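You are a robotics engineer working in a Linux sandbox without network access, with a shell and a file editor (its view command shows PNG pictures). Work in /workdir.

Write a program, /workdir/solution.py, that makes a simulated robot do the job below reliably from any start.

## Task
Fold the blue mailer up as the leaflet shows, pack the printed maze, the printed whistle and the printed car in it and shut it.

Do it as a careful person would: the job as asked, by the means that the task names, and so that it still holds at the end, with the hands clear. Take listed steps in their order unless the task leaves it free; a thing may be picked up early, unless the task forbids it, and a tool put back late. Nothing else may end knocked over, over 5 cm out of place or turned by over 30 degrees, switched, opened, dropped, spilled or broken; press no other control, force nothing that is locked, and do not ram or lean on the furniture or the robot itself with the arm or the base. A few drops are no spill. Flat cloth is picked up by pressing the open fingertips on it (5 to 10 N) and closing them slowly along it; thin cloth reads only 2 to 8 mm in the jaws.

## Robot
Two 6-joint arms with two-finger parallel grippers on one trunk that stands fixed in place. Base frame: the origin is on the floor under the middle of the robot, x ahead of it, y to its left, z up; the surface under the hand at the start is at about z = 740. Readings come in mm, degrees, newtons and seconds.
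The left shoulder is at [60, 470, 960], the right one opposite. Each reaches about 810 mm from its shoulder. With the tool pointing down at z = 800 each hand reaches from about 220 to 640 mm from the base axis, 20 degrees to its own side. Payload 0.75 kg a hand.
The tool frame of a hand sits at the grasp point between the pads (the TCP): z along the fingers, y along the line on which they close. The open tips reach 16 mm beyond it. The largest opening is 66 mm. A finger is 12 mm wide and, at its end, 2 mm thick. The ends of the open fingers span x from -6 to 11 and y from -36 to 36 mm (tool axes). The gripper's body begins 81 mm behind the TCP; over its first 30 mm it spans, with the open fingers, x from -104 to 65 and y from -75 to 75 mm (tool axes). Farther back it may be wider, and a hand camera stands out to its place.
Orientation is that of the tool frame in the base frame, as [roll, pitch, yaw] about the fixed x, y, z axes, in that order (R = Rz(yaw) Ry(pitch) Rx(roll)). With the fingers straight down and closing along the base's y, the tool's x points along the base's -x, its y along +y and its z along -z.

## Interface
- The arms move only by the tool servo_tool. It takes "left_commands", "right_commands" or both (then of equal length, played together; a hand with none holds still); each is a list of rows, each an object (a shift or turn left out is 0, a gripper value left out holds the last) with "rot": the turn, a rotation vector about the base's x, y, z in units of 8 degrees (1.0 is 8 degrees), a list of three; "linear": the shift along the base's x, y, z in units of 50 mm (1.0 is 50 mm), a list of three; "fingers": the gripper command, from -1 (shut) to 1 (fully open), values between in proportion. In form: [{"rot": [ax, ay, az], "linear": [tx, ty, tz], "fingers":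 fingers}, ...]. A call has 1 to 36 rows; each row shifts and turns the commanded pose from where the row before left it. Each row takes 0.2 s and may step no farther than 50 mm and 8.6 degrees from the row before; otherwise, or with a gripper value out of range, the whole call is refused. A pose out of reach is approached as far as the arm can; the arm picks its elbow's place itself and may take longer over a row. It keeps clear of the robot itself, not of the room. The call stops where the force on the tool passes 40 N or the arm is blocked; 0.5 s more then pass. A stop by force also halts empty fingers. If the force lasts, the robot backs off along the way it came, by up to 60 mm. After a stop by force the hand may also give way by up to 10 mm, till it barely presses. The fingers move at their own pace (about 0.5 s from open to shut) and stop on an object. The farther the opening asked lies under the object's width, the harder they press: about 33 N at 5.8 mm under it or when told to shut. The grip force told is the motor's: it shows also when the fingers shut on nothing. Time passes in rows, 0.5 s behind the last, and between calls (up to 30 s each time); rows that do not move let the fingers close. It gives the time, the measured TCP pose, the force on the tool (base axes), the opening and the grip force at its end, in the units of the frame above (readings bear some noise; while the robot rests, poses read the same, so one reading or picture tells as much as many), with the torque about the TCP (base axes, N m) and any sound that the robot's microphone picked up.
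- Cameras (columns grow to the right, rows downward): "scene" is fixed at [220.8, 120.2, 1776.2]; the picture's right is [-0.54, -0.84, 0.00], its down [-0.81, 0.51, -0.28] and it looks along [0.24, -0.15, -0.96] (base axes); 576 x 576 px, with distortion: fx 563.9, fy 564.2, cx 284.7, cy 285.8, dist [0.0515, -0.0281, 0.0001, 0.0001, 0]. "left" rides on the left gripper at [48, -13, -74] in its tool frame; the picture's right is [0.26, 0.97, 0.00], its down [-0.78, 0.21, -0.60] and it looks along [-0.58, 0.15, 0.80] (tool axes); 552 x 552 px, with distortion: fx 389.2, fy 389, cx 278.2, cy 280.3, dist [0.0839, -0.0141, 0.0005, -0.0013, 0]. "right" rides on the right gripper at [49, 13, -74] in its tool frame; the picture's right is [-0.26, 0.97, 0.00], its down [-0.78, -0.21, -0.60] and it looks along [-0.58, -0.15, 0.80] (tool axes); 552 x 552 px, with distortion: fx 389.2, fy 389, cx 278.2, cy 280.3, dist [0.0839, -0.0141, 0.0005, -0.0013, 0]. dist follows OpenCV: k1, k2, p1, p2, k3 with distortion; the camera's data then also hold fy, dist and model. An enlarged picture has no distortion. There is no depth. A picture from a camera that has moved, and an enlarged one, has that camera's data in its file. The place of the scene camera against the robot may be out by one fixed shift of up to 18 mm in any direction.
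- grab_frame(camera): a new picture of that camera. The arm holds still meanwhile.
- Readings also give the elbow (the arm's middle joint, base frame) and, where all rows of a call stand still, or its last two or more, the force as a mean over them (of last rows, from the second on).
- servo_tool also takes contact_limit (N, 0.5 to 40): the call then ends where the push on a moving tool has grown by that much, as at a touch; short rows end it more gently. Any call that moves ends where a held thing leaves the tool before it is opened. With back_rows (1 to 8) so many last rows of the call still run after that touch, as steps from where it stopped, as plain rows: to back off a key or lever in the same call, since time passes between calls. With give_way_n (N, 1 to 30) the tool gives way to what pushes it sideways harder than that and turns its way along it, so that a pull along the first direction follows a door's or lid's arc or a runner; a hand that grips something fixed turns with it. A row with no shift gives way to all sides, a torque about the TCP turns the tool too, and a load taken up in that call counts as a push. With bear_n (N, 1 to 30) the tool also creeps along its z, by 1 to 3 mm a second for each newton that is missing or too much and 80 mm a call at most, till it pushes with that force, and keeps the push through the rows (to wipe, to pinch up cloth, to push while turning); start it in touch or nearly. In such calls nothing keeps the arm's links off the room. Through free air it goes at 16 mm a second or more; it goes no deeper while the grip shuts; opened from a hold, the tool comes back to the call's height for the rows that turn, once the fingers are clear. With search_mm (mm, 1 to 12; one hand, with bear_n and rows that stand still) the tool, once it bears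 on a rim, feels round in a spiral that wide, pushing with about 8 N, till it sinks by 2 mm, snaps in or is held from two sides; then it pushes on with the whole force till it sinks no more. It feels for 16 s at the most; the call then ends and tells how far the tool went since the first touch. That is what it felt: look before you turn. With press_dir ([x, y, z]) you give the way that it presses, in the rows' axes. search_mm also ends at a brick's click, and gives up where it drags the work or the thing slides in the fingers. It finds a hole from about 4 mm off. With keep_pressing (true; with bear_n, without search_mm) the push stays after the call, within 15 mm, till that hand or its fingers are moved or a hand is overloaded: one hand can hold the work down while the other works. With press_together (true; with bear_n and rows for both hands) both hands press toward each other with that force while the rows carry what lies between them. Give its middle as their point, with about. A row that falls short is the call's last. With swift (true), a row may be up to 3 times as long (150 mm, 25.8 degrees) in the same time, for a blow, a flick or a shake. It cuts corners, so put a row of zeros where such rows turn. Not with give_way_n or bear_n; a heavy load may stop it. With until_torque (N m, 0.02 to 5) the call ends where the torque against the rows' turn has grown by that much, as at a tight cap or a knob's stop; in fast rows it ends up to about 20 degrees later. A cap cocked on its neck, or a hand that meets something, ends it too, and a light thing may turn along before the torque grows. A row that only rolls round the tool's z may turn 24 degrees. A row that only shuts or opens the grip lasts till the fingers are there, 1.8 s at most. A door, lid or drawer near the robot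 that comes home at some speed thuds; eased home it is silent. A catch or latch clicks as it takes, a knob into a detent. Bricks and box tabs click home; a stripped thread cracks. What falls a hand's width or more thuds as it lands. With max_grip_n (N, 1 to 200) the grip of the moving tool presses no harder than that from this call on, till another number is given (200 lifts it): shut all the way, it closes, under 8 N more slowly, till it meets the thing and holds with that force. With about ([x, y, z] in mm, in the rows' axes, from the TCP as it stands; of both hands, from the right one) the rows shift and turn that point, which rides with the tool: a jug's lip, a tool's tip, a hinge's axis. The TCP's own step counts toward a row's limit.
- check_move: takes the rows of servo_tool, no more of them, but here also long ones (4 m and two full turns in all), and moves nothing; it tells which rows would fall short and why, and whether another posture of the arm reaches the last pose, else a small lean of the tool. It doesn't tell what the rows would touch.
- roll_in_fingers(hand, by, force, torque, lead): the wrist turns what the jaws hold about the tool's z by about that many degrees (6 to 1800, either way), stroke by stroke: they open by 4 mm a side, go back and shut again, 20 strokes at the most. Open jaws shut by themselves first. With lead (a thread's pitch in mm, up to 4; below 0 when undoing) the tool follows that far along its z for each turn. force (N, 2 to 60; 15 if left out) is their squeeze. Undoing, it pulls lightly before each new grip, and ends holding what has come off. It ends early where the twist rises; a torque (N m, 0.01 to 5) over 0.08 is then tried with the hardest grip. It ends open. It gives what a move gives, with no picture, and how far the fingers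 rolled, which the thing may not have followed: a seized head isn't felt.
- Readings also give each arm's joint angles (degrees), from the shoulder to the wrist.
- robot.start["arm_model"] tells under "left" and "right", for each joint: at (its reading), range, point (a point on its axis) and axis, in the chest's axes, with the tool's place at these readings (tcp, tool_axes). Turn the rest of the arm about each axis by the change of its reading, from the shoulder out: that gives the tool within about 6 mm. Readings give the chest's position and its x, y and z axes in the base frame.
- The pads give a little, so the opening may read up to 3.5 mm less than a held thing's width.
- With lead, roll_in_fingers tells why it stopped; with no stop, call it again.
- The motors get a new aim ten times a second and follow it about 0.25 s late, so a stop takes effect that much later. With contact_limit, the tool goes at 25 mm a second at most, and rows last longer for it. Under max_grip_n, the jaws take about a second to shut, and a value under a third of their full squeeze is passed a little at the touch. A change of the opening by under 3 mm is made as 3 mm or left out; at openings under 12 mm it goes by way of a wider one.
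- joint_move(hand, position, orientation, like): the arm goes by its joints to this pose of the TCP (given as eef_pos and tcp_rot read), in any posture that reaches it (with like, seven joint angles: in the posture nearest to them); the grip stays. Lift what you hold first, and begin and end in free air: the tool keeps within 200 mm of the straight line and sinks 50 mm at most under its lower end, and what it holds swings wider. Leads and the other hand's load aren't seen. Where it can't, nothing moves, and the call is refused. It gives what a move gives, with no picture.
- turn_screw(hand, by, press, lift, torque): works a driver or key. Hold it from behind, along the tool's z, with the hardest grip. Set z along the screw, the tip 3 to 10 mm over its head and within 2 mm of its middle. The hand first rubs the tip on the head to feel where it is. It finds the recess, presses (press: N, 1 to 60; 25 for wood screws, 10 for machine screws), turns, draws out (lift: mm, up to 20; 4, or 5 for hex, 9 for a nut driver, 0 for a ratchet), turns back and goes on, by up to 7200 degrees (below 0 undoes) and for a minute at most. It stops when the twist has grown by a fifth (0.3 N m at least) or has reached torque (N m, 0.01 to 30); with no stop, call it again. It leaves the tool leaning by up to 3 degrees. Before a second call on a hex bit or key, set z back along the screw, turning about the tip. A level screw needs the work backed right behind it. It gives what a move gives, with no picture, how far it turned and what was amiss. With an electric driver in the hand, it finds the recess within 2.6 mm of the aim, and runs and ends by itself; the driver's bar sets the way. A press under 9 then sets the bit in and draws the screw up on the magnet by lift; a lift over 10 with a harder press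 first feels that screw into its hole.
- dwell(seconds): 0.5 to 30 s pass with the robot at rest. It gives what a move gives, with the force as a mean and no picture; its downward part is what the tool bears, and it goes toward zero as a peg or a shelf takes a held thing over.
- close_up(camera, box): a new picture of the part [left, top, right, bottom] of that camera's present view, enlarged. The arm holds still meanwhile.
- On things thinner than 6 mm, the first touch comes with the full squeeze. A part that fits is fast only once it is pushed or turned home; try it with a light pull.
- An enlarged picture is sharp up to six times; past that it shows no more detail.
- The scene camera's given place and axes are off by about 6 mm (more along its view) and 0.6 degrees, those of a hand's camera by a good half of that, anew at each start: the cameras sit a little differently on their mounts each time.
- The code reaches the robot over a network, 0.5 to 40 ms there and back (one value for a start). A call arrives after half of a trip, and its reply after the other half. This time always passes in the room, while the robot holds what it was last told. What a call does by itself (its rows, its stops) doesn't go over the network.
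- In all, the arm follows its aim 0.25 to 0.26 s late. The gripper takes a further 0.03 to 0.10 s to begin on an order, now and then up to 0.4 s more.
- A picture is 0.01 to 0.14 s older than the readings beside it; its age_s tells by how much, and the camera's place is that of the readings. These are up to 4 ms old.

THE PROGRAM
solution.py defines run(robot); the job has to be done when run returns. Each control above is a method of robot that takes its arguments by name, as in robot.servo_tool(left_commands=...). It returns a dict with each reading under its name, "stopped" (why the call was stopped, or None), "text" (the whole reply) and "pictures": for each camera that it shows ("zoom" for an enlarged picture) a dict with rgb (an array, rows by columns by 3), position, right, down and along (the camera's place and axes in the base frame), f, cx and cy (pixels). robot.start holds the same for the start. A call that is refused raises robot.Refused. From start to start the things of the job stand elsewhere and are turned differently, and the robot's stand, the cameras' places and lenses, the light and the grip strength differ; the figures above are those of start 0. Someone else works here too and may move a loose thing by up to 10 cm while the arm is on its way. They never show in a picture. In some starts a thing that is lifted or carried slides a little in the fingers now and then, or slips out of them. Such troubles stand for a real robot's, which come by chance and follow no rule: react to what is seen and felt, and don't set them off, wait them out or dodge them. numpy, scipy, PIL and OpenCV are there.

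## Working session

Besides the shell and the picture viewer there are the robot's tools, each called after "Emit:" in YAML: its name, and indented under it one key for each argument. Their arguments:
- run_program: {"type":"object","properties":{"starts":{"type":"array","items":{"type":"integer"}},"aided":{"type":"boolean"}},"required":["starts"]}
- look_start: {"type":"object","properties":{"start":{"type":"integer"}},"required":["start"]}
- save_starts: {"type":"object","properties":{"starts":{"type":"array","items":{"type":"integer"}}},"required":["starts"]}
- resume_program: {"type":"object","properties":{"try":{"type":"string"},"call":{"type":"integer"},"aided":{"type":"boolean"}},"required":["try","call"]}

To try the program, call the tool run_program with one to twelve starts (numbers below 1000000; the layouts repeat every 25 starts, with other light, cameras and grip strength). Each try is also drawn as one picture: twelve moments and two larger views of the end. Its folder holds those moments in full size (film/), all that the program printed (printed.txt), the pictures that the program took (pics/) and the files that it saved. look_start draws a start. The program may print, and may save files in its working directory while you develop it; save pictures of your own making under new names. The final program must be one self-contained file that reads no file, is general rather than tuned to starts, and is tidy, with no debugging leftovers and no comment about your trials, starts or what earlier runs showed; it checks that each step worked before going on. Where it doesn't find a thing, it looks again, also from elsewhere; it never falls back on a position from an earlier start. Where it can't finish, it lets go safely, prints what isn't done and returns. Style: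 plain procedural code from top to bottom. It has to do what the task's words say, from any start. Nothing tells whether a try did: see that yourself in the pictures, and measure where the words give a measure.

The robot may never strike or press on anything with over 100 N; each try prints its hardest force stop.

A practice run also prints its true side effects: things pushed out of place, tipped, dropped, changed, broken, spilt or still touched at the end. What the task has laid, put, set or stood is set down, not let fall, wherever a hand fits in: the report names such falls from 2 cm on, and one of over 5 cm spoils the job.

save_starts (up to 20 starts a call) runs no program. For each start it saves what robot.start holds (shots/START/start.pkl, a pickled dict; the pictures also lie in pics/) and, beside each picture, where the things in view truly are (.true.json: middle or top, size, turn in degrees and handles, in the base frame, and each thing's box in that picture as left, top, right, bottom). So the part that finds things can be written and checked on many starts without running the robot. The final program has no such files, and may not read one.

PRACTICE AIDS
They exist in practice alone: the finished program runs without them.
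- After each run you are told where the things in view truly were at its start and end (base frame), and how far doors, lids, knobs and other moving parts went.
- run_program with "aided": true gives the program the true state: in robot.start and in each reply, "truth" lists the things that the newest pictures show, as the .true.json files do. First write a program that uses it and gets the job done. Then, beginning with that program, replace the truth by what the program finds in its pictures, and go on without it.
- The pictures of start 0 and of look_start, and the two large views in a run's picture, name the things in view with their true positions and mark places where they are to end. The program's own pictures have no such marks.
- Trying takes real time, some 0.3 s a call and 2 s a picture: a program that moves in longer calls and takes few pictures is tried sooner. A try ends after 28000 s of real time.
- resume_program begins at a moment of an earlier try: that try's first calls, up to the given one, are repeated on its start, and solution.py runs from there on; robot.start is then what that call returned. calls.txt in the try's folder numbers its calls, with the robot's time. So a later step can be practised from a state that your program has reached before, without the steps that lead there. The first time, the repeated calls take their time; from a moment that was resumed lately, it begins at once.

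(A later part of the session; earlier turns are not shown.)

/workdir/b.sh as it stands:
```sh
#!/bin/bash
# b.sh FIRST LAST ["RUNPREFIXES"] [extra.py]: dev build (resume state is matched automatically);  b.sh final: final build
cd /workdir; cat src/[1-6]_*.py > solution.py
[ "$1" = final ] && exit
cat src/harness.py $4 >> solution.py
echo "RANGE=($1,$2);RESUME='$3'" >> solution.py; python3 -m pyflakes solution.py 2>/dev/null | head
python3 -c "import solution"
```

Emit:
run_program:
  starts: [57754,66162,41989,46193]
  aided: true

```text
start 57754: the program ran to its end; ended at 1557 s after 656 calls; force stops 0; side effects: none; picture: runs/117_start57754/film.png
truly, at the start (base frame, mm): blue mailer middle [308.0, -42.0, 741.0], turned -128.0 degrees; printed maze middle [358.0, 247.0, 748.0], turned 174.0 degrees; blue mailer inside top [311.0, -44.0, 743.0], turned -128.0 degrees; printed whistle middle [574.0, 185.0, 748.0], turned -88.0 degrees; printed car middle [487.0, 267.0, 749.0], turned 172.0 degrees; blue mailer back wall middle [380.0, -98.0, 741.0], turned to -0.0 degrees (shut 90.0, open 0.0); blue mailer right back ear middle [307.0, -189.0, 741.0], turned to 0.0 degrees (shut 90.0, open 0.0); blue mailer left back ear middle [451.0, -6.0, 741.0], turned to 0.0 degrees (shut 90.0, open 0.0); blue mailer right outer wall middle [230.0, -141.0, 741.0], turned to -0.0 degrees (shut 90.0, open 0.0); blue mailer lid middle [451.0, -154.0, 741.0], turned to -0.0 degrees (shut 90.0, open 0.0); blue mailer front wall middle [237.0, 15.0, 741.0], turned to 0.0 degrees (shut 90.0, open 0.0); blue mailer left outer wall middle [386.0, 57.0, 741.0], turned to -0.0 degrees (shut 90.0, open 0.0); blue mailer right wall top middle [208.0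, -169.0, 741.0], turned to 0.0 degrees (shut 90.0, open 0.0); blue mailer right lid wing middle [386.0, -238.0, 741.0], turned to 0.0 degrees (shut 90.0, open 0.0); blue mailer left wall top middle [408.0, 85.0, 741.0], turned to 0.0 degrees (shut 90.0, open 0.0); blue mailer right front ear middle [166.0, -77.0, 741.0], turned to -0.0 degrees (shut 90.0, open 0.0)
truly, at the end (base frame, mm): blue mailer middle [391.0, -19.0, 741.0], turned -93.0 degrees; printed maze middle [408.0, -15.0, 751.0], turned 175.0 degrees; blue mailer inside top [395.0, -19.0, 743.0], turned -93.0 degrees; printed whistle middle [413.0, 33.0, 751.0], turned -19.0 degrees; printed car middle [408.0, -70.0, 752.0], turned 179.0 degrees; transfer tape middle [285.0, 330.0, 750.0], turned -99.0 degrees; blue mailer right wall top middle [385.0, -109.0, 806.0], turned to 91.8 degrees (shut 90.0, open 0.0); blue mailer right outer wall middle [385.0, -112.0, 774.0], turned to 89.6 degrees (shut 90.0, open 0.0); blue mailer right inner wall middle [386.0, -105.0, 774.0], turned to 87.5 degrees (shut 90.0, open 0.0); blue mailer right lid wing middle [387.0, -99.0, 780.0], turned to 94.7 degrees (shut 90.0, open 0.0); blue mailer left wall top middle [396.0, 71.0, 807.0], turned to 87.0 degrees (shut 90.0, open 0.0); blue mailer left outer wall middle [396.0, 74.0, 774.0], turned to 89.6 degrees (shut 90.0, open 0.0); blue mailer left front ear middle [363.0, 73.0, 773.0], turned to 89.7 degrees (shut 90.0, open 0.0); blue mailer left inner wall middle [396.0, 67.0, 775.0], turned to 92.4 degrees (shut 90.0, open 0.0); blue mailer left lid wing middle [396.0, 61.0, 780.0], turned to 94.5 degrees (shut 90.0, open 0.0); blue mailer lid middle [391.0, -19.0, 804.0], turned to 91.2 degrees (shut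 90.0, open 0.0)
truly, parts that move: blue mailer back wall turns from 90 (shut) to 0 (open) degrees: -0 at the start, -0.1 to 139.3 on the way, 91.1 at the end; blue mailer right back ear turns from 90 (shut) to 0 (open) degrees: 0 at the start, -21.8 to 157.3 on the way, 89.5 at the end; blue mailer left back ear turns from 90 (shut) to 0 (open) degrees: 0 at the start, -21.8 to 154.9 on the way, 90 at the end; blue mailer right outer wall turns from 90 (shut) to 0 (open) degrees: -0 at the start, -0.1 to 90.4 on the way, 89.6 at the end; blue mailer lid turns from 90 (shut) to 0 (open) degrees: -0 at the start, -3.9 to 91.2 on the way, 91.2 at the end; blue mailer front wall turns from 90 (shut) to 0 (open) degrees: 0 at the start, 0 to 149.2 on the way, 89.3 at the end; blue mailer left outer wall turns from 90 (shut) to 0 (open) degrees: -0 at the start, -0.1 to 90.6 on the way, 89.6 at the end; blue mailer right wall top turns from 90 (shut) to 0 (open) degrees: 0 at the start, 0 to 99.4 on the way, 91.8 at the end
ok

start 66162: the program ran to its end; ended at 1560 s after 656 calls; force stops 0; side effects: none; picture: runs/117_start66162/film.png
truly, at the start (base frame, mm): blue mailer middle [303.0, -90.0, 741.0], turned -52.0 degrees; printed maze middle [410.0, 249.0, 748.0], turned -173.0 degrees; blue mailer inside top [306.0, -88.0, 743.0], turned -52.0 degrees; printed whistle middle [606.0, 103.0, 748.0], turned -78.0 degrees; printed car middle [505.0, 205.0, 749.0], turned 166.0 degrees; blue mailer back wall middle [375.0, -33.0, 741.0], turned to -0.0 degrees (shut 90.0, open 0.0); blue mailer right back ear middle [446.0, -126.0, 741.0], turned to 0.0 degrees (shut 90.0, open 0.0); blue mailer right outer wall middle [381.0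, -189.0, 741.0], turned to -0.0 degrees (shut 90.0, open 0.0); blue mailer left back ear middle [301.0, 57.0, 741.0], turned to 0.0 degrees (shut 90.0, open 0.0); blue mailer front wall middle [231.0, -147.0, 741.0], turned to 0.0 degrees (shut 90.0, open 0.0); blue mailer left outer wall middle [225.0, 8.0, 741.0], turned to -0.0 degrees (shut 90.0, open 0.0); blue mailer lid middle [445.0, 22.0, 741.0], turned to -0.0 degrees (shut 90.0, open 0.0); transfer tape middle [285.0, 230.0, 750.0], turned -99.0 degrees; blue mailer right wall top middle [403.0, -217.0, 741.0], turned to 0.0 degrees (shut 90.0, open 0.0); blue mailer right front ear middle [304.0, -237.0, 741.0], turned to -0.0 degrees (shut 90.0, open 0.0); blue mailer left wall top middle [202.0, 37.0, 741.0], turned to 0.0 degrees (shut 90.0, open 0.0)
truly, at the end (base frame, mm): blue mailer middle [388.0, -25.0, 741.0], turned -91.0 degrees; printed maze middle [403.0, -23.0, 751.0], turned 177.0 degrees; blue mailer inside top [392.0, -25.0, 743.0], turned -91.0 degrees; printed whistle middle [407.0, 26.0, 751.0], turned -20.0 degrees; printed car middle [399.0, -79.0, 752.0], turned 180.0 degrees; transfer tape middle [285.0, 230.0, 750.0], turned -99.0 degrees; blue mailer right wall top middle [387.0, -115.0, 806.0], turned to 91.3 degrees (shut 90.0, open 0.0); blue mailer right outer wall middle [387.0, -118.0, 774.0], turned to 89.6 degrees (shut 90.0, open 0.0); blue mailer right inner wall middle [387.0, -111.0, 774.0], turned to 88.0 degrees (shut 90.0, open 0.0); blue mailer right lid wing middle [388.0, -105.0, 780.0], turned to 94.5 degrees (shut 90.0, open 0.0); blue mailer left wall top middle [390.0, 65.0, 807.0], turned to 85.5 degrees (shut 90.0, open 0.0); blue mailer left outer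 wall middle [390.0, 69.0, 774.0], turned to 89.6 degrees (shut 90.0, open 0.0); blue mailer left front ear middle [357.0, 66.0, 773.0], turned to 89.5 degrees (shut 90.0, open 0.0); blue mailer left inner wall middle [390.0, 62.0, 775.0], turned to 93.8 degrees (shut 90.0, open 0.0); blue mailer left lid wing middle [390.0, 55.0, 780.0], turned to 95.2 degrees (shut 90.0, open 0.0); blue mailer lid middle [389.0, -25.0, 804.0], turned to 91.2 degrees (shut 90.0, open 0.0)
truly, parts that move: blue mailer back wall turns from 90 (shut) to 0 (open) degrees: -0 at the start, -0.1 to 140.3 on the way, 91.1 at the end; blue mailer right back ear turns from 90 (shut) to 0 (open) degrees: 0 at the start, -27.8 to 150.5 on the way, 89.5 at the end; blue mailer right outer wall turns from 90 (shut) to 0 (open) degrees: -0 at the start, -0.1 to 90.4 on the way, 89.6 at the end; blue mailer left back ear turns from 90 (shut) to 0 (open) degrees: 0 at the start, -27.8 to 150.7 on the way, 89.7 at the end; blue mailer front wall turns from 90 (shut) to 0 (open) degrees: 0 at the start, 0 to 149.8 on the way, 89.3 at the end; blue mailer left outer wall turns from 90 (shut) to 0 (open) degrees: -0 at the start, -0.2 to 90.4 on the way, 89.6 at the end; blue mailer lid turns from 90 (shut) to 0 (open) degrees: -0 at the start, -4.1 to 91.2 on the way, 91.2 at the end; blue mailer right wall top turns from 90 (shut) to 0 (open) degrees: 0 at the start, 0 to 99.4 on the way, 91.3 at the end
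ok

start 41989: the program ran to its end; ended at 1566 s after 671 calls; force stops 0; side effects: none; picture: runs/117_start41989/film.png
truly, at the start (base frame, mm): blue mailer middle [301.0, -44.0, 741.0], turned -58.0 degrees; printed maze middle [458.0, 281.0, 748.0], turned 153.0 degrees; blue mailer inside top [304.0, -42.0, 743.0], turned -58.0 degrees; printed whistle middle [576.0, 109.0, 748.0], turned -70.0 degrees; printed car middle [580.0, 188.0, 749.0], turned -157.0 degrees; blue mailer back wall middle [378.0, 4.0, 741.0], turned to -0.0 degrees (shut 90.0, open 0.0); blue mailer right outer wall middle [367.0, -151.0, 741.0], turned to -0.0 degrees (shut 90.0, open 0.0); blue mailer right back ear middle [438.0, -96.0, 741.0], turned to 0.0 degrees (shut 90.0, open 0.0); blue mailer right wall top middle [386.0, -182.0, 741.0], turned to 0.0 degrees (shut 90.0, open 0.0); blue mailer front wall middle [223.0, -92.0, 741.0], turned to 0.0 degrees (shut 90.0, open 0.0); transfer tape middle [285.0, 230.0, 750.0], turned -99.0 degrees; blue mailer right front ear middle [285.0, -191.0, 741.0], turned to -0.0 degrees (shut 90.0, open 0.0); blue mailer right inner wall middle [404.0, -212.0, 741.0], turned to 0.0 degrees (shut 90.0, open 0.0); blue mailer lid middle [455.0, 51.0, 741.0], turned to -0.0 degrees (shut 90.0, open 0.0); blue mailer right lid wing middle [511.0, -39.0, 741.0], turned to 0.0 degrees (shut 90.0, open 0.0); blue mailer left lid wing middle [399.0, 142.0, 741.0], turned to 0.0 degrees (shut 90.0, open 0.0)
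truly, at the end (base frame, mm): blue mailer middle [393.0, -15.0, 741.0], turned -91.0 degrees; printed maze middle [410.0, -13.0, 751.0], turned 88.0 degrees; blue mailer inside top [397.0, -15.0, 743.0], turned -91.0 degrees; printed whistle middle [414.0, 36.0, 751.0], turned -17.0 degrees; printed car middle [411.0, -67.0, 752.0], turned 180.0 degrees; transfer tape middle [285.0, 230.0, 750.0], turned -99.0 degrees; blue mailer right wall top middle [391.0, -105.0, 806.0], turned to 91.6 degrees (shut 90.0, open 0.0); blue mailer right outer wall middle [391.0, -108.0, 774.0], turned to 89.6 degrees (shut 90.0, open 0.0); blue mailer right inner wall middle [391.0, -101.0, 774.0], turned to 87.8 degrees (shut 90.0, open 0.0); blue mailer right lid wing middle [392.0, -93.0, 780.0], turned to 98.4 degrees (shut 90.0, open 0.0); blue mailer left wall top middle [396.0, 75.0, 806.0], turned to 93.5 degrees (shut 90.0, open 0.0); blue mailer left outer wall middle [396.0, 79.0, 774.0], turned to 89.6 degrees (shut 90.0, open 0.0); blue mailer left front ear middle [363.0, 76.0, 773.0], turned to 89.5 degrees (shut 90.0, open 0.0); blue mailer left inner wall middle [395.0, 71.0, 774.0], turned to 85.8 degrees (shut 90.0, open 0.0); blue mailer left lid wing middle [396.0, 64.0, 780.0], turned to 97.0 degrees (shut 90.0, open 0.0); blue mailer lid middle [394.0, -15.0, 804.0], turned to 91.3 degrees (shut 90.0, open 0.0)
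truly, parts that move: blue mailer back wall turns from 90 (shut) to 0 (open) degrees: -0 at the start, -0.1 to 139.4 on the way, 91 at the end; blue mailer right outer wall turns from 90 (shut) to 0 (open) degrees: -0 at the start, -0.1 to 90.4 on the way, 89.6 at the end; blue mailer right back ear turns from 90 (shut) to 0 (open) degrees: 0 at the start, -22.1 to 155 on the way, 89.5 at the end; blue mailer right wall top turns from 90 (shut) to 0 (open) degrees: 0 at the start, 0 to 99.4 on the way, 91.6 at the end; blue mailer front wall turns from 90 (shut) to 0 (open) degrees: 0 at the start, 0 to 148.4 on the way, 89.4 at the end; blue mailer right front ear turns from 90 (shut) to 0 (open) degrees: -0 at the start, -27.8 to 148.7 on the way, 89.5 at the end; blue mailer right inner wall turns from 90 (shut) to 0 (open) degrees: 0 at the start, -0.1 to 107.7 on the way, 87.8 at the end; blue mailer lid turns from 90 (shut) to 0 (open) degrees: -0 at the start, -4.2 to 91.4 on the way, 91.3 at the end
ok

start 46193: the program ran to its end; ended at 1537 s after 652 calls; force stops 0; side effects: none; picture: runs/117_start46193/film.png
truly, at the start (base frame, mm): blue mailer middle [328.0, -47.0, 741.0], turned -56.0 degrees; printed maze middle [327.0, 223.0, 748.0], turned -163.0 degrees; blue mailer inside top [332.0, -45.0, 743.0], turned -56.0 degrees; printed whistle middle [565.0, 237.0, 748.0], turned -79.0 degrees; printed car middle [494.0, 226.0, 749.0], turned 174.0 degrees; transfer tape middle [285.0, 330.0, 750.0], turned -99.0 degrees; blue mailer left lid wing middle [421.0, 142.0, 741.0], turned to 0.0 degrees (shut 90.0, open 0.0); blue mailer back wall middle [405.0, 4.0, 741.0], turned to -0.0 degrees (shut 90.0, open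 0.0); blue mailer front wall middle [253.0, -98.0, 741.0], turned to 0.0 degrees (shut 90.0, open 0.0); blue mailer right outer wall middle [398.0, -152.0, 741.0], turned to -0.0 degrees (shut 90.0, open 0.0); blue mailer right back ear middle [468.0, -94.0, 741.0], turned to 0.0 degrees (shut 90.0, open 0.0); blue mailer left back ear middle [339.0, 100.0, 741.0], turned to 0.0 degrees (shut 90.0, open 0.0); blue mailer left outer wall middle [258.0, 58.0, 741.0], turned to -0.0 degrees (shut 90.0, open 0.0); blue mailer right front ear middle [318.0, -194.0, 741.0], turned to -0.0 degrees (shut 90.0, open 0.0); blue mailer right wall top middle [418.0, -182.0, 741.0], turned to 0.0 degrees (shut 90.0, open 0.0); blue mailer left front ear middle [189.0, -1.0, 741.0], turned to -0.0 degrees (shut 90.0, open 0.0)
truly, at the end (base frame, mm): blue mailer middle [387.0, -19.0, 741.0], turned -90.0 degrees; printed maze middle [402.0, -17.0, 751.0], turned 179.0 degrees; blue mailer inside top [391.0, -19.0, 743.0], turned -90.0 degrees; printed whistle middle [405.0, 33.0, 751.0], turned -17.0 degrees; printed car middle [401.0, -73.0, 752.0], turned -180.0 degrees; transfer tape middle [285.0, 330.0, 750.0], turned -99.0 degrees; blue mailer right wall top middle [387.0, -109.0, 806.0], turned to 91.2 degrees (shut 90.0, open 0.0); blue mailer right outer wall middle [387.0, -112.0, 774.0], turned to 89.6 degrees (shut 90.0, open 0.0); blue mailer right inner wall middle [387.0, -105.0, 774.0], turned to 88.2 degrees (shut 90.0, open 0.0); blue mailer right lid wing middle [387.0, -97.0, 780.0], turned to 98.1 degrees (shut 90.0, open 0.0); blue mailer left wall top middle [388.0, 71.0, 806.0], turned to 91.8 degrees (shut 90.0, open 0.0); blue mailer left outer wall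 middle [388.0, 75.0, 774.0], turned to 89.6 degrees (shut 90.0, open 0.0); blue mailer left front ear middle [355.0, 71.0, 773.0], turned to 89.5 degrees (shut 90.0, open 0.0); blue mailer left inner wall middle [388.0, 68.0, 774.0], turned to 87.6 degrees (shut 90.0, open 0.0); blue mailer left lid wing middle [388.0, 61.0, 780.0], turned to 94.7 degrees (shut 90.0, open 0.0); blue mailer lid middle [387.0, -19.0, 804.0], turned to 91.2 degrees (shut 90.0, open 0.0)
truly, parts that move: blue mailer left lid wing turns from 90 (shut) to 0 (open) degrees: 0 at the start, 0 to 158.4 on the way, 94.7 at the end; blue mailer back wall turns from 90 (shut) to 0 (open) degrees: -0 at the start, -0.1 to 92.3 on the way, 91.1 at the end; blue mailer front wall turns from 90 (shut) to 0 (open) degrees: 0 at the start, 0 to 148.8 on the way, 89.3 at the end; blue mailer right outer wall turns from 90 (shut) to 0 (open) degrees: -0 at the start, -0.1 to 90.4 on the way, 89.6 at the end; blue mailer right back ear turns from 90 (shut) to 0 (open) degrees: 0 at the start, -24.2 to 151.5 on the way, 89.5 at the end; blue mailer left back ear turns from 90 (shut) to 0 (open) degrees: 0 at the start, -24.2 to 151.7 on the way, 89.5 at the end; blue mailer left outer wall turns from 90 (shut) to 0 (open) degrees: -0 at the start, -0.2 to 90.4 on the way, 89.6 at the end; blue mailer right front ear turns from 90 (shut) to 0 (open) degrees: -0 at the start, -29.4 to 147.7 on the way, 89.5 at the end
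ok
```

```bash
cd /workdir; ./b.sh final; cmp solution.py sol_116.py; python3 tools/ev.py 117 | cut -c1-260; cat > tools/cs.py <<'E'
"""cs.py RUNDIR..: sketch of an unaided try from calls.txt: dwells (D secs) and joint moves (J) with call numbers"""
import sys
for d in sys.argv[1:]:
    L=[l.split() for l in open(d+'/calls.txt')];s=[];t=0
    for l in L:
        if l[3]=='dwell': s.append('%s:D%.0f'%(l[0],float(l[1])-t))
        if l[3]=='joint_move': s.append('%s:J'%l[0])
        t=float(l[1])
    print(d,' '.join(s))
E
python3 tools/cs.py runs/116_start55652 runs/116_start57754 runs/116_start66162 runs/112_start41989 runs/112_start46193 runs/112_start48295 runs/116_start58805
```

```text
117_start41989 == step 13 call 671 t 1566 real 1024 ['misfit 0.37'] | set_aside whistle x2, recover x1, drag x3, straighten back x1, straighten front x1, latch_side left x1, flatten_wing right x1, latch_side right x1
     SETBACK 69 set_aside the whistle is not in the fingers
     402 slip pinch_side
     658 slip press_lid
     close: fold_wing:r.cube/wingR=-1 fold_wing:l.cube/wingL=-1 close_lid:r.rail/tuck=-1
117_start46193 == step 13 call 652 t 1537 real 994 ['misfit 0.36'] | drag x3, straighten back x1, straighten front x1, latch_side left x1, flatten_wing right x1, latch_side right x1, pack whistle x2
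     close: fold_wing:r.cube/wingR=-1 fold_wing:l.cube/wingL=-1 close_lid:r.rail/tuck=-1
117_start57754 == step 13 call 656 t 1557 real 999 ['misfit 0.51'] | set_aside whistle x2, recover x1, drag x3, straighten back x1, straighten front x1, latch_side left x1, flatten_wing right x1, latch_side right x1
     SETBACK 54 set_aside the whistle is not in the fingers
     389 slip pinch_side
     close: fold_wing:r.cube/wingR=-1 fold_wing:l.cube/wingL=-1 close_lid:r.rail/tuck=-1
117_start66162 == step 13 call 656 t 1560 real 1022 ['misfit 0.63'] | drag x3, straighten back x1, straighten front x1, latch_side left x1, flatten_wing right x1, latch_side right x1
     390 slip roll_side
     close: fold_wing:r.cube/wingR=-1 fold_wing:l.cube/wingL=-1 close_lid:r.rail/tuck=-1
runs/116_start55652 1:J 2:J 132:D6 158:D16 200:D26 225:D6 236:D2 261:D26 271:D16 282:D16 307:D16 317:D16 346:D6 358:D16 415:D8 427:D6 439:D16 569:D4 580:D16 603:D16 630:D20
runs/116_start57754 1:J 2:J 157:D7 183:D16 225:D26 250:D6 261:D2 286:D26 296:D16 307:D16 332:D16 342:D16 371:D6 383:D16 416:J 437:J 440:J 498:D8 510:D6 522:D16 549:J 566:J 651:D4 662:D16 685:D16 712:D21
runs/116_start66162 1:J 2:J 151:D6 177:D16 219:D26 246:J 249:J 273:J 276:J 299:D6 310:D2 335:D26 345:D16 355:D16 378:D16 389:D16 420:D6 432:D16 460:J 477:J 492:D9 504:D6 516:D16 567:J 584:J 669:D4 680:D16 703:D16 730:D20
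runs/112_start41989 1:J 2:J 153:D7 179:D16 221:D26 246:D7 257:D2 282:D26 292:D16 302:D16 327:D16 337:D16 366:D6 378:D16 395:J 398:J 474:D8 486:D7 498:D16 624:D4 635:D16 658:D16 685:D21
runs/112_start46193 1:J 2:J 136:D7 162:D16 204:D26 231:J 234:J 257:D6 268:D2 293:D26 303:D16 313:D16 336:D16 346:D16 377:D6 389:D16 449:D8 461:D6 473:D16 504:J 521:J 608:D4 619:D16 642:D16 669:D20
runs/112_start48295 1:J 2:J 170:D6 196:D16 238:D26 263:D6 274:D2 299:D26 309:D16 320:D16 345:D16 355:D16 386:D6 398:D16 455:D8 467:D6 479:D16 609:D4 620:D16 643:D16 653:D16 680:D20
runs/116_start58805 1:J 2:J 119:D6 145:D16 153:J 188:D26 213:D6 224:D2 249:D26 259:D16 270:D16 293:D16 303:D16 334:D6 346:D16 402:D8 414:D6 426:D16 564:D4 575:D16 598:D16 642:D16 669:D20
```

```bash
cd /workdir; sed -n 380,470p runs/116_start57754/calls.txt | awk '{printf "%s:%.1f%s ",$1,$2-t,substr($4,1,1);t=$2}'; echo; echo; sed -n 376,450p runs/112_start41989/calls.txt | awk '{printf "%s:%.1f%s ",$1,$2-t,substr($4,1,1);t=$2}'; echo; echo; sed -n 356,405p runs/116_start55652/calls.txt | awk '{printf "%s:%.1f%s ",$1,$2-t,substr($4,1,1);t=$2}'; echo; ls runs/116_start57754/pics/*.png | xargs -n1 basename | sort -V | awk -F_ '$1>410&&$1<530' | tr '\n' ' '; echo;  ls runs/112_start41989/pics/*.png | xargs -n1 basename | sort -V | awk -F_ '$1>410&&$1<510' | tr '\n' ' '
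```

```text
380:921.1s 381:2.4s 382:2.1s 383:15.6d 384:2.1s 385:1.8s 386:4.4s 387:0.0g 388:7.9s 389:2.8s 390:0.0g 391:2.7s 392:1.3s 393:7.4s 394:1.7s 395:1.2s 396:1.8s 397:0.8s 398:1.1s 399:1.1s 400:0.8s 401:1.1s 402:3.2s 403:0.9s 404:1.2s 405:0.9s 406:0.9s 407:1.0s 408:1.1s 409:1.0s 410:0.9s 411:1.0s 412:0.9s 413:1.3s 414:2.1s 415:7.7s 416:0.9j 417:0.0g 418:2.6s 419:0.0g 420:7.1s 421:1.1s 422:1.1s 423:1.0s 424:0.9s 425:1.0s 426:2.5s 427:5.5s 428:0.0g 429:2.6s 430:0.1g 431:6.1s 432:2.3s 433:1.5s 434:1.2s 435:2.7s 436:6.4s 437:0.8j 438:3.1s 439:3.0s 440:0.8j 441:3.6s 442:0.1g 443:2.6s 444:0.0g 445:3.2s 446:3.0s 447:0.8s 448:1.5s 449:1.1s 450:1.0s 451:0.9s 452:1.0s 453:2.6s 454:0.0g 455:1.8s 456:0.0g 457:5.0s 458:2.4s 459:1.1s 460:1.0s 461:0.9s 462:1.0s 463:1.1s 464:1.0s 465:0.9s 466:1.0s 467:0.9s 468:1.3s 469:2.2s 470:8.2s 

376:918.5s 377:2.1s 378:15.6d 379:2.1s 380:1.7s 381:4.5s 382:0.0g 383:7.9s 384:2.9s 385:0.1g 386:2.5s 387:1.4s 388:7.4s 389:1.7s 390:1.1s 391:1.4s 392:0.7s 393:4.1s 394:6.4s 395:0.8j 396:3.1s 397:3.0s 398:0.7j 399:3.7s 400:0.1g 401:2.5s 402:0.0g 403:3.3s 404:3.4s 405:1.7s 406:1.5s 407:1.8s 408:1.3s 409:1.3s 410:2.8s 411:0.1g 412:3.3s 413:0.1g 414:2.6s 415:0.8s 416:1.5s 417:1.2s 418:1.0s 419:0.9s 420:0.9s 421:2.8s 422:0.0g 423:1.8s 424:0.0g 425:4.2s 426:2.2s 427:2.5s 428:1.2s 429:1.2s 430:1.6s 431:1.2s 432:0.9s 433:1.1s 434:3.3s 435:0.9s 436:1.1s 437:1.0s 438:0.9s 439:0.9s 440:0.9s 441:1.4s 442:2.1s 443:7.7s 444:0.1g 445:2.5s 446:0.0g 447:6.9s 448:1.1s 449:1.2s 450:0.9s 

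356:884.6s 357:2.2s 358:15.5d 359:2.1s 360:1.8s 361:4.4s 362:0.0g 363:7.8s 364:3.1s 365:0.0g 366:2.7s 367:1.3s 368:7.4s 369:1.7s 370:1.2s 371:1.1s 372:1.1s 373:1.0s 374:1.2s 375:2.7s 376:0.9s 377:1.2s 378:0.9s 379:0.9s 380:1.0s 381:0.9s 382:1.7s 383:2.1s 384:7.7s 385:0.0g 386:2.6s 387:0.0g 388:6.9s 389:1.1s 390:1.2s 391:0.9s 392:0.9s 393:1.0s 394:2.5s 395:5.5s 396:0.0g 397:2.5s 398:0.1g 399:3.7s 400:3.0s 401:4.0s 402:0.7s 403:1.5s 404:1.2s 405:0.9s 
422_left.png 424_left.png 435_left.png 438_left.png 466_left.png 468_left.png 477_left.png 479_left.png 492_left.png 494_left.png 504_left.png 506_left.png 
417_left.png 419_left.png 430_left.png 433_left.png 449_left.png 451_left.png 460_right.png 462_right.png 471_left.png 473_left.png 494_left.png 496_left.png 505_left.png 507_left.png 
```

Emit:
run_program:
  starts: [67213,68264,69315,70366,71417,72468,73519,74570,75621,76672,77723,78774]

```text
start 67213: the program ran to its end; ended at 1602 s after 674 calls; force stops 0; side effects: none; picture: runs/118_start67213/film.png
truly, at the start (base frame, mm): blue mailer middle [238.0, -60.0, 741.0], turned -107.0 degrees; printed maze middle [374.0, 218.0, 748.0], turned -160.0 degrees; blue mailer inside top [242.0, -61.0, 743.0], turned -107.0 degrees; printed whistle middle [515.0, 20.0, 748.0], turned -36.0 degrees; printed car middle [468.0, 289.0, 749.0], turned 177.0 degrees; blue mailer back wall middle [326.0, -86.0, 741.0], turned to -0.0 degrees (shut 90.0, open 0.0); blue mailer lid middle [412.0, -112.0, 741.0], turned to -0.0 degrees (shut 90.0, open 0.0); blue mailer right back ear middle [292.0, -197.0, 741.0], turned to 0.0 degrees (shut 90.0, open 0.0); blue mailer right lid wing middle [382.0, -214.0, 741.0], turned to 0.0 degrees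 (shut 90.0, open 0.0); transfer tape middle [235.0, 280.0, 750.0], turned -99.0 degrees; blue mailer left back ear middle [358.0, 26.0, 741.0], turned to 0.0 degrees (shut 90.0, open 0.0); blue mailer right outer wall middle [202.0, -181.0, 741.0], turned to -0.0 degrees (shut 90.0, open 0.0); blue mailer left lid wing middle [443.0, -10.0, 741.0], turned to 0.0 degrees (shut 90.0, open 0.0); blue mailer tuck flap middle [495.0, -136.0, 741.0], turned to -0.0 degrees (shut 90.0, open 0.0); blue mailer right wall top middle [192.0, -215.0, 741.0], turned to 0.0 degrees (shut 90.0, open 0.0); blue mailer left outer wall middle [274.0, 61.0, 741.0], turned to -0.0 degrees (shut 90.0, open 0.0)
truly, at the end (base frame, mm): blue mailer middle [392.0, -14.0, 741.0], turned -90.0 degrees; printed maze middle [407.0, -11.0, 751.0], turned -180.0 degrees; blue mailer inside top [396.0, -14.0, 743.0], turned -90.0 degrees; printed whistle middle [410.0, 38.0, 751.0], turned -17.0 degrees; printed car middle [409.0, -67.0, 752.0], turned -179.0 degrees; transfer tape middle [235.0, 280.0, 750.0], turned -99.0 degrees; blue mailer right wall top middle [393.0, -104.0, 806.0], turned to 91.2 degrees (shut 90.0, open 0.0); blue mailer right outer wall middle [393.0, -107.0, 774.0], turned to 89.6 degrees (shut 90.0, open 0.0); blue mailer right inner wall middle [393.0, -100.0, 774.0], turned to 88.1 degrees (shut 90.0, open 0.0); blue mailer right lid wing middle [394.0, -93.0, 780.0], turned to 97.0 degrees (shut 90.0, open 0.0); blue mailer left wall top middle [392.0, 77.0, 807.0], turned to 88.7 degrees (shut 90.0, open 0.0); blue mailer left outer wall middle [392.0, 80.0, 774.0], turned to 89.6 degrees (shut 90.0, open 0.0); blue mailer left front ear middle [358.0, 76.0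, 773.0], turned to 89.5 degrees (shut 90.0, open 0.0); blue mailer left lid wing middle [392.0, 66.0, 780.0], turned to 96.4 degrees (shut 90.0, open 0.0); blue mailer lid middle [393.0, -14.0, 804.0], turned to 91.2 degrees (shut 90.0, open 0.0); tape tray middle [655.0, 280.0, 754.0], turned 168.0 degrees
truly, parts that move: blue mailer back wall turns from 90 (shut) to 0 (open) degrees: -0 at the start, -0.1 to 140.1 on the way, 91.1 at the end; blue mailer lid turns from 90 (shut) to 0 (open) degrees: -0 at the start, -4.2 to 91.2 on the way, 91.2 at the end; blue mailer right back ear turns from 90 (shut) to 0 (open) degrees: 0 at the start, -24.3 to 151.3 on the way, 89.5 at the end; blue mailer right lid wing turns from 90 (shut) to 0 (open) degrees: 0 at the start, -18.7 to 162.1 on the way, 97 at the end; blue mailer left back ear turns from 90 (shut) to 0 (open) degrees: 0 at the start, -24.3 to 151.5 on the way, 89.9 at the end; blue mailer right outer wall turns from 90 (shut) to 0 (open) degrees: -0 at the start, -0.1 to 90.4 on the way, 89.6 at the end; blue mailer left lid wing turns from 90 (shut) to 0 (open) degrees: 0 at the start, 0 to 161.1 on the way, 96.4 at the end; blue mailer tuck flap turns from 90 (shut) to 0 (open) degrees: -0 at the start, -0 to 114.8 on the way, 88.4 at the end
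The mailer is folded, packed and shut.

start 68264: the program ran to its end; ended at 1529 s after 653 calls; force stops 0; side effects: none; picture: runs/118_start68264/film.png
truly, at the start (base frame, mm): blue mailer middle [301.0, -44.0, 741.0], turned -58.0 degrees; printed maze middle [457.0, 282.0, 748.0], turned 153.0 degrees; blue mailer inside top [304.0, -42.0, 743.0], turned -58.0 degrees; printed whistle middle [575.0, 109.0, 748.0], turned -70.0 degrees; printed car middle [580.0, 188.0, 749.0], turned -157.0 degrees; blue mailer right outer wall middle [367.0, -151.0, 741.0], turned to -0.0 degrees (shut 90.0, open 0.0); transfer tape middle [285.0, 230.0, 750.0], turned -99.0 degrees; blue mailer right wall top middle [386.0, -182.0, 741.0], turned to 0.0 degrees (shut 90.0, open 0.0); blue mailer right back ear middle [438.0, -96.0, 741.0], turned to 0.0 degrees (shut 90.0, open 0.0); blue mailer right front ear middle [285.0, -191.0, 741.0], turned to -0.0 degrees (shut 90.0, open 0.0); blue mailer back wall middle [378.0, 4.0, 741.0], turned to -0.0 degrees (shut 90.0, open 0.0); blue mailer front wall middle [223.0, -92.0, 741.0], turned to 0.0 degrees (shut 90.0, open 0.0); blue mailer right inner wall middle [404.0, -212.0, 741.0], turned to 0.0 degrees (shut 90.0, open 0.0); blue mailer left lid wing middle [399.0, 142.0, 741.0], turned to 0.0 degrees (shut 90.0, open 0.0); blue mailer right lid wing middle [511.0, -39.0, 741.0], turned to 0.0 degrees (shut 90.0, open 0.0); blue mailer left back ear middle [316.0, 102.0, 741.0], turned to 0.0 degrees (shut 90.0, open 0.0)
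truly, at the end (base frame, mm): blue mailer middle [393.0, -14.0, 741.0], turned -92.0 degrees; printed maze middle [410.0, -12.0, 751.0], turned 88.0 degrees; blue mailer inside top [397.0, -14.0, 743.0], turned -92.0 degrees; printed whistle middle [412.0, 37.0, 751.0], turned -18.0 degrees; printed car middle [409.0, -66.0, 752.0], turned 180.0 degrees; transfer tape middle [285.0, 230.0, 750.0], turned -99.0 degrees; blue mailer right wall top middle [391.0, -104.0, 806.0], turned to 91.6 degrees (shut 90.0, open 0.0); blue mailer right outer wall middle [391.0, -107.0, 774.0], turned to 89.6 degrees (shut 90.0, open 0.0); blue mailer right inner wall middle [391.0, -100.0, 774.0], turned to 87.8 degrees (shut 90.0, open 0.0); blue mailer right lid wing middle [392.0, -94.0, 780.0], turned to 95.2 degrees (shut 90.0, open 0.0); blue mailer left wall top middle [396.0, 76.0, 806.0], turned to 92.1 degrees (shut 90.0, open 0.0); blue mailer left outer wall middle [396.0, 80.0, 774.0], turned to 89.6 degrees (shut 90.0, open 0.0); blue mailer left front ear middle [363.0, 77.0, 773.0], turned to 89.5 degrees (shut 90.0, open 0.0); blue mailer left inner wall middle [396.0, 73.0, 774.0], turned to 87.2 degrees (shut 90.0, open 0.0); blue mailer left lid wing middle [397.0, 66.0, 780.0], turned to 95.0 degrees (shut 90.0, open 0.0); blue mailer lid middle [394.0, -14.0, 804.0], turned to 91.2 degrees (shut 90.0, open 0.0)
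truly, parts that move: blue mailer right outer wall turns from 90 (shut) to 0 (open) degrees: -0 at the start, -0.1 to 90.4 on the way, 89.6 at the end; blue mailer right wall top turns from 90 (shut) to 0 (open) degrees: 0 at the start, 0 to 99.4 on the way, 91.6 at the end; blue mailer right back ear turns from 90 (shut) to 0 (open) degrees: 0 at the start, -22.5 to 156.6 on the way, 89.5 at the end; blue mailer right front ear turns from 90 (shut) to 0 (open) degrees: -0 at the start, -29.4 to 151.1 on the way, 89.5 at the end; blue mailer back wall turns from 90 (shut) to 0 (open) degrees: -0 at the start, -0.1 to 139.3 on the way, 91.1 at the end; blue mailer front wall turns from 90 (shut) to 0 (open) degrees: 0 at the start, 0 to 148.8 on the way, 89.2 at the end; blue mailer right inner wall turns from 90 (shut) to 0 (open) degrees: 0 at the start, -0.1 to 110 on the way, 87.8 at the end; blue mailer left lid wing turns from 90 (shut) to 0 (open) degrees: 0 at the start, 0 to 158.9 on the way, 95 at the end
The mailer is folded, packed and shut.

start 69315: the program ran to its end; ended at 1498 s after 643 calls; force stops 0; side effects: none; picture: runs/118_start69315/film.png
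truly, at the start (base frame, mm): blue mailer middle [304.0, -137.0, 741.0], turned -89.0 degrees; printed maze middle [382.0, 263.0, 748.0], turned -157.0 degrees; blue mailer inside top [308.0, -137.0, 743.0], turned -89.0 degrees; printed whistle middle [569.0, 77.0, 748.0], turned -37.0 degrees; printed car middle [356.0, 168.0, 749.0], turned -134.0 degrees; blue mailer back wall middle [395.0, -136.0, 741.0], turned to -0.0 degrees (shut 90.0, open 0.0); transfer tape middle [235.0, 280.0, 750.0], turned -99.0 degrees; blue mailer left inner wall middle [301.0, 60.0, 741.0], turned to 0.0 degrees (shut 90.0, open 0.0); blue mailer left outer wall middle [302.0, -11.0, 741.0], turned to -0.0 degrees (shut 90.0, open 0.0); blue mailer front wall middle [213.0, -139.0, 741.0], turned to 0.0 degrees (shut 90.0, open 0.0); blue mailer left back ear middle [392.0, -20.0, 741.0], turned to 0.0 degrees (shut 90.0, open 0.0); blue mailer right outer wall middle [306.0, -263.0, 741.0], turned to -0.0 degrees (shut 90.0, open 0.0); blue mailer right back ear middle [396.0, -252.0, 741.0], turned to 0.0 degrees (shut 90.0, open 0.0); blue mailer lid middle [485.0, -134.0, 741.0], turned to -0.0 degrees (shut 90.0, open 0.0); blue mailer left wall top middle [301.0, 25.0, 741.0], turned to 0.0 degrees (shut 90.0, open 0.0); blue mailer left front ear middle [212.0, -22.0, 741.0], turned to -0.0 degrees (shut 90.0, open 0.0)
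truly, at the end (base frame, mm): blue mailer middle [394.0, -14.0, 741.0], turned -90.0 degrees; printed maze middle [408.0, -12.0, 751.0], turned 179.0 degrees; blue mailer inside top [398.0, -14.0, 743.0], turned -90.0 degrees; printed whistle middle [413.0, 40.0, 751.0], turned -19.0 degrees; printed car middle [407.0, -68.0, 752.0], turned 179.0 degrees; transfer tape middle [235.0, 280.0, 750.0], turned -99.0 degrees; blue mailer right wall top middle [393.0, -104.0, 806.0], turned to 91.8 degrees (shut 90.0, open 0.0); blue mailer right outer wall middle [393.0, -107.0, 774.0], turned to 89.6 degrees (shut 90.0, open 0.0); blue mailer right inner wall middle [393.0, -100.0, 774.0], turned to 87.5 degrees (shut 90.0, open 0.0); blue mailer right lid wing middle [394.0, -92.0, 780.0], turned to 99.1 degrees (shut 90.0, open 0.0); blue mailer left wall top middle [394.0, 77.0, 806.0], turned to 91.0 degrees (shut 90.0, open 0.0); blue mailer left outer wall middle [394.0, 80.0, 774.0], turned to 89.6 degrees (shut 90.0, open 0.0); blue mailer left inner wall middle [394.0, 73.0, 774.0], turned to 88.4 degrees (shut 90.0, open 0.0); blue mailer left lid wing middle [395.0, 65.0, 780.0], turned to 97.9 degrees (shut 90.0, open 0.0); blue mailer lid middle [394.0, -14.0, 804.0], turned to 91.2 degrees (shut 90.0, open 0.0); tape tray middle [655.0, 280.0, 754.0], turned 168.0 degrees
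truly, parts that move: blue mailer back wall turns from 90 (shut) to 0 (open) degrees: -0 at the start, -0.1 to 139.4 on the way, 91.1 at the end; blue mailer left inner wall turns from 90 (shut) to 0 (open) degrees: 0 at the start, 0 to 109.6 on the way, 88.4 at the end; blue mailer left outer wall turns from 90 (shut) to 0 (open) degrees: -0 at the start, -0.2 to 90.5 on the way, 89.6 at the end; blue mailer front wall turns from 90 (shut) to 0 (open) degrees: 0 at the start, 0 to 148.2 on the way, 89.3 at the end; blue mailer left back ear turns from 90 (shut) to 0 (open) degrees: 0 at the start, -21.2 to 154.7 on the way, 89.5 at the end; blue mailer right outer wall turns from 90 (shut) to 0 (open) degrees: -0 at the start, -0.1 to 90.4 on the way, 89.6 at the end; blue mailer right back ear turns from 90 (shut) to 0 (open) degrees: 0 at the start, -21.2 to 155.9 on the way, 89.5 at the end; blue mailer lid turns from 90 (shut) to 0 (open) degrees: -0 at the start, -4.3 to 91.3 on the way, 91.2 at the end
The mailer is folded, packed and shut.

start 70366: the program ran to its end; ended at 1474 s after 634 calls; force stops 0; side effects: none; picture: runs/118_start70366/film.png
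truly, at the start (base frame, mm): blue mailer middle [300.0, -108.0, 741.0], turned -109.0 degrees; printed maze middle [412.0, 267.0, 748.0], turned 175.0 degrees; blue mailer inside top [304.0, -109.0, 743.0], turned -109.0 degrees; printed whistle middle [535.0, 63.0, 748.0], turned -101.0 degrees; printed car middle [570.0, 200.0, 749.0], turned -147.0 degrees; blue mailer left inner wall middle [363.0, 79.0, 741.0], turned to 0.0 degrees (shut 90.0, open 0.0); transfer tape middle [285.0, 230.0, 750.0], turned -99.0 degrees; blue mailer left wall top middle [352.0, 46.0, 741.0], turned to 0.0 degrees (shut 90.0, open 0.0); blue mailer left outer wall middle [340.0, 12.0, 741.0], turned to -0.0 degrees (shut 90.0, open 0.0); blue mailer left front ear middle [252.0, 32.0, 741.0], turned to -0.0 degrees (shut 90.0, open 0.0); blue mailer left back ear middle [422.0, -27.0, 741.0], turned to 0.0 degrees (shut 90.0, open 0.0); blue mailer front wall middle [213.0, -78.0, 741.0], turned to 0.0 degrees (shut 90.0, open 0.0); blue mailer back wall middle [387.0, -137.0, 741.0], turned to -0.0 degrees (shut 90.0, open 0.0); blue mailer right outer wall middle [259.0, -227.0, 741.0], turned to -0.0 degrees (shut 90.0, open 0.0); blue mailer right front ear middle [177.0, -189.0, 741.0], turned to -0.0 degrees (shut 90.0, open 0.0); blue mailer left lid wing middle [506.0, -66.0, 741.0], turned to 0.0 degrees (shut 90.0, open 0.0)
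truly, at the end (base frame, mm): blue mailer middle [393.0, -14.0, 741.0], turned -90.0 degrees; printed maze middle [410.0, -10.0, 751.0], turned 178.0 degrees; blue mailer inside top [397.0, -14.0, 743.0], turned -90.0 degrees; printed whistle middle [401.0, 44.0, 751.0], turned 164.0 degrees; printed car middle [406.0, -67.0, 752.0], turned -178.0 degrees; transfer tape middle [285.0, 230.0, 750.0], turned -99.0 degrees; blue mailer right wall top middle [394.0, -105.0, 806.0], turned to 92.2 degrees (shut 90.0, open 0.0); blue mailer right outer wall middle [394.0, -108.0, 774.0], turned to 89.6 degrees (shut 90.0, open 0.0); blue mailer right inner wall middle [394.0, -101.0, 774.0], turned to 87.2 degrees (shut 90.0, open 0.0); blue mailer right lid wing middle [395.0, -94.0, 780.0], turned to 94.5 degrees (shut 90.0, open 0.0); blue mailer left wall top middle [393.0, 76.0, 806.0], turned to 92.8 degrees (shut 90.0, open 0.0); blue mailer left outer wall middle [393.0, 79.0, 774.0], turned to 89.6 degrees (shut 90.0, open 0.0); blue mailer left front ear middle [360.0, 76.0, 773.0], turned to 89.5 degrees (shut 90.0, open 0.0); blue mailer left inner wall middle [393.0, 72.0, 774.0], turned to 86.6 degrees (shut 90.0, open 0.0); blue mailer left lid wing middle [394.0, 64.0, 780.0], turned to 98.3 degrees (shut 90.0, open 0.0); blue mailer lid middle [394.0, -14.0, 804.0], turned to 91.1 degrees (shut 90.0, open 0.0)
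truly, parts that move: blue mailer left inner wall turns from 90 (shut) to 0 (open) degrees: 0 at the start, 0 to 108.9 on the way, 86.6 at the end; blue mailer left wall top turns from 90 (shut) to 0 (open) degrees: 0 at the start, -0.4 to 99.3 on the way, 92.8 at the end; blue mailer left outer wall turns from 90 (shut) to 0 (open) degrees: -0 at the start, -0.1 to 90.5 on the way, 89.6 at the end; blue mailer left front ear turns from 90 (shut) to 0 (open) degrees: -0 at the start, -30.1 to 154.6 on the way, 89.5 at the end; blue mailer left back ear turns from 90 (shut) to 0 (open) degrees: 0 at the start, -24.2 to 155.2 on the way, 89.5 at the end; blue mailer front wall turns from 90 (shut) to 0 (open) degrees: 0 at the start, 0 to 148.9 on the way, 89.2 at the end; blue mailer back wall turns from 90 (shut) to 0 (open) degrees: -0 at the start, -0.1 to 139.6 on the way, 91.2 at the end; blue mailer right outer wall turns from 90 (shut) to 0 (open) degrees: -0 at the start, -0.1 to 90.4 on the way, 89.6 at the end
The mailer is folded, packed and shut.

start 71417: the program ran to its end; ended at 1539 s after 656 calls; force stops 0; side effects: none; picture: runs/118_start71417/film.png
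truly, at the start (base frame, mm): blue mailer middle [312.0, -72.0, 741.0], turned -123.0 degrees; printed maze middle [355.0, 224.0, 748.0], turned 174.0 degrees; blue mailer inside top [316.0, -75.0, 743.0], turned -123.0 degrees; printed whistle middle [561.0, 128.0, 748.0], turned -91.0 degrees; printed car middle [494.0, 166.0, 749.0], turned -137.0 degrees; blue mailer back wall middle [389.0, -123.0, 741.0], turned to -0.0 degrees (shut 90.0, open 0.0); blue mailer lid middle [464.0, -172.0, 741.0], turned to -0.0 degrees (shut 90.0, open 0.0); blue mailer left back ear middle [451.0, -24.0, 741.0], turned to 0.0 degrees (shut 90.0, open 0.0); blue mailer right back ear middle [324.0, -219.0, 741.0], turned to 0.0 degrees (shut 90.0, open 0.0); blue mailer left lid wing middle [523.0, -83.0, 741.0], turned to 0.0 degrees (shut 90.0, open 0.0); blue mailer right lid wing middle [407.0, -261.0, 741.0], turned to 0.0 degrees (shut 90.0, open 0.0); blue mailer left outer wall middle [381.0, 33.0, 741.0], turned to -0.0 degrees (shut 90.0, open 0.0); blue mailer right outer wall middle [244.0, -178.0, 741.0], turned to -0.0 degrees (shut 90.0, open 0.0); blue mailer tuck flap middle [537.0, -219.0, 741.0], turned to -0.0 degrees (shut 90.0, open 0.0); blue mailer left wall top middle [401.0, 63.0, 741.0], turned to 0.0 degrees (shut 90.0, open 0.0); blue mailer right wall top middle [224.0, -208.0, 741.0], turned to 0.0 degrees (shut 90.0, open 0.0)
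truly, at the end (base frame, mm): blue mailer middle [390.0, -13.0, 741.0], turned -90.0 degrees; printed maze middle [407.0, -9.0, 751.0], turned 178.0 degrees; blue mailer inside top [394.0, -13.0, 743.0], turned -90.0 degrees; printed whistle middle [408.0, 39.0, 751.0], turned -16.0 degrees; printed car middle [405.0, -64.0, 752.0], turned -179.0 degrees; transfer tape middle [285.0, 230.0, 750.0], turned -99.0 degrees; blue mailer right wall top middle [389.0, -103.0, 806.0], turned to 91.8 degrees (shut 90.0, open 0.0); blue mailer right outer wall middle [389.0, -106.0, 774.0], turned to 89.6 degrees (shut 90.0, open 0.0); blue mailer right inner wall middle [389.0, -99.0, 774.0], turned to 87.6 degrees (shut 90.0, open 0.0); blue mailer right lid wing middle [390.0, -92.0, 780.0], turned to 97.3 degrees (shut 90.0, open 0.0); blue mailer left wall top middle [390.0, 78.0, 806.0], turned to 93.9 degrees (shut 90.0, open 0.0); blue mailer left outer wall middle [390.0, 81.0, 774.0], turned to 89.6 degrees (shut 90.0, open 0.0); blue mailer left inner wall middle [390.0, 74.0, 774.0], turned to 85.5 degrees (shut 90.0, open 0.0); blue mailer left lid wing middle [390.0, 67.0, 780.0], turned to 96.4 degrees (shut 90.0, open 0.0); blue mailer lid middle [390.0, -13.0, 804.0], turned to 91.2 degrees (shut 90.0, open 0.0); blue mailer front wall middle [330.0, -12.0, 774.0], turned to 89.3 degrees (shut 90.0, open 0.0)
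truly, parts that move: blue mailer back wall turns from 90 (shut) to 0 (open) degrees: -0 at the start, -0.1 to 139.5 on the way, 91.1 at the end; blue mailer lid turns from 90 (shut) to 0 (open) degrees: -0 at the start, -3.7 to 91.2 on the way, 91.2 at the end; blue mailer left back ear turns from 90 (shut) to 0 (open) degrees: 0 at the start, -23.1 to 151.6 on the way, 89.5 at the end; blue mailer right back ear turns from 90 (shut) to 0 (open) degrees: 0 at the start, -23.1 to 155.9 on the way, 89.5 at the end; blue mailer left lid wing turns from 90 (shut) to 0 (open) degrees: 0 at the start, 0 to 161.2 on the way, 96.4 at the end; blue mailer right lid wing turns from 90 (shut) to 0 (open) degrees: 0 at the start, -20.6 to 162.7 on the way, 97.3 at the end; blue mailer left outer wall turns from 90 (shut) to 0 (open) degrees: -0 at the start, -0.2 to 90.4 on the way, 89.6 at the end; blue mailer right outer wall turns from 90 (shut) to 0 (open) degrees: -0 at the start, -0.1 to 90.4 on the way, 89.6 at the end
The mailer is folded, packed and shut.

start 72468: the program ran to its end; ended at 1521 s after 657 calls; force stops 0; side effects: none; picture: runs/118_start72468/film.png
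truly, at the start (base frame, mm): blue mailer middle [328.0, -47.0, 741.0], turned -56.0 degrees; printed maze middle [327.0, 223.0, 748.0], turned -163.0 degrees; blue mailer inside top [332.0, -45.0, 743.0], turned -56.0 degrees; printed whistle middle [565.0, 237.0, 748.0], turned -79.0 degrees; printed car middle [494.0, 226.0, 749.0], turned 174.0 degrees; transfer tape middle [285.0, 330.0, 750.0], turned -99.0 degrees; blue mailer front wall middle [253.0, -98.0, 741.0], turned to 0.0 degrees (shut 90.0, open 0.0); blue mailer left outer wall middle [258.0, 58.0, 741.0], turned to -0.0 degrees (shut 90.0, open 0.0); blue mailer left front ear middle [189.0, -1.0, 741.0], turned to -0.0 degrees (shut 90.0, open 0.0); blue mailer left wall top middle [238.0, 87.0, 741.0], turned to 0.0 degrees (shut 90.0, open 0.0); blue mailer back wall middle [405.0, 4.0, 741.0], turned to -0.0 degrees (shut 90.0, open 0.0); blue mailer left back ear middle [339.0, 100.0, 741.0], turned to 0.0 degrees (shut 90.0, open 0.0); blue mailer left lid wing middle [421.0, 142.0, 741.0], turned to 0.0 degrees (shut 90.0, open 0.0); blue mailer left inner wall middle [219.0, 117.0, 741.0], turned to 0.0 degrees (shut 90.0, open 0.0); blue mailer right front ear middle [318.0, -194.0, 741.0], turned to -0.0 degrees (shut 90.0, open 0.0); blue mailer right outer wall middle [398.0, -152.0, 741.0], turned to -0.0 degrees (shut 90.0, open 0.0)
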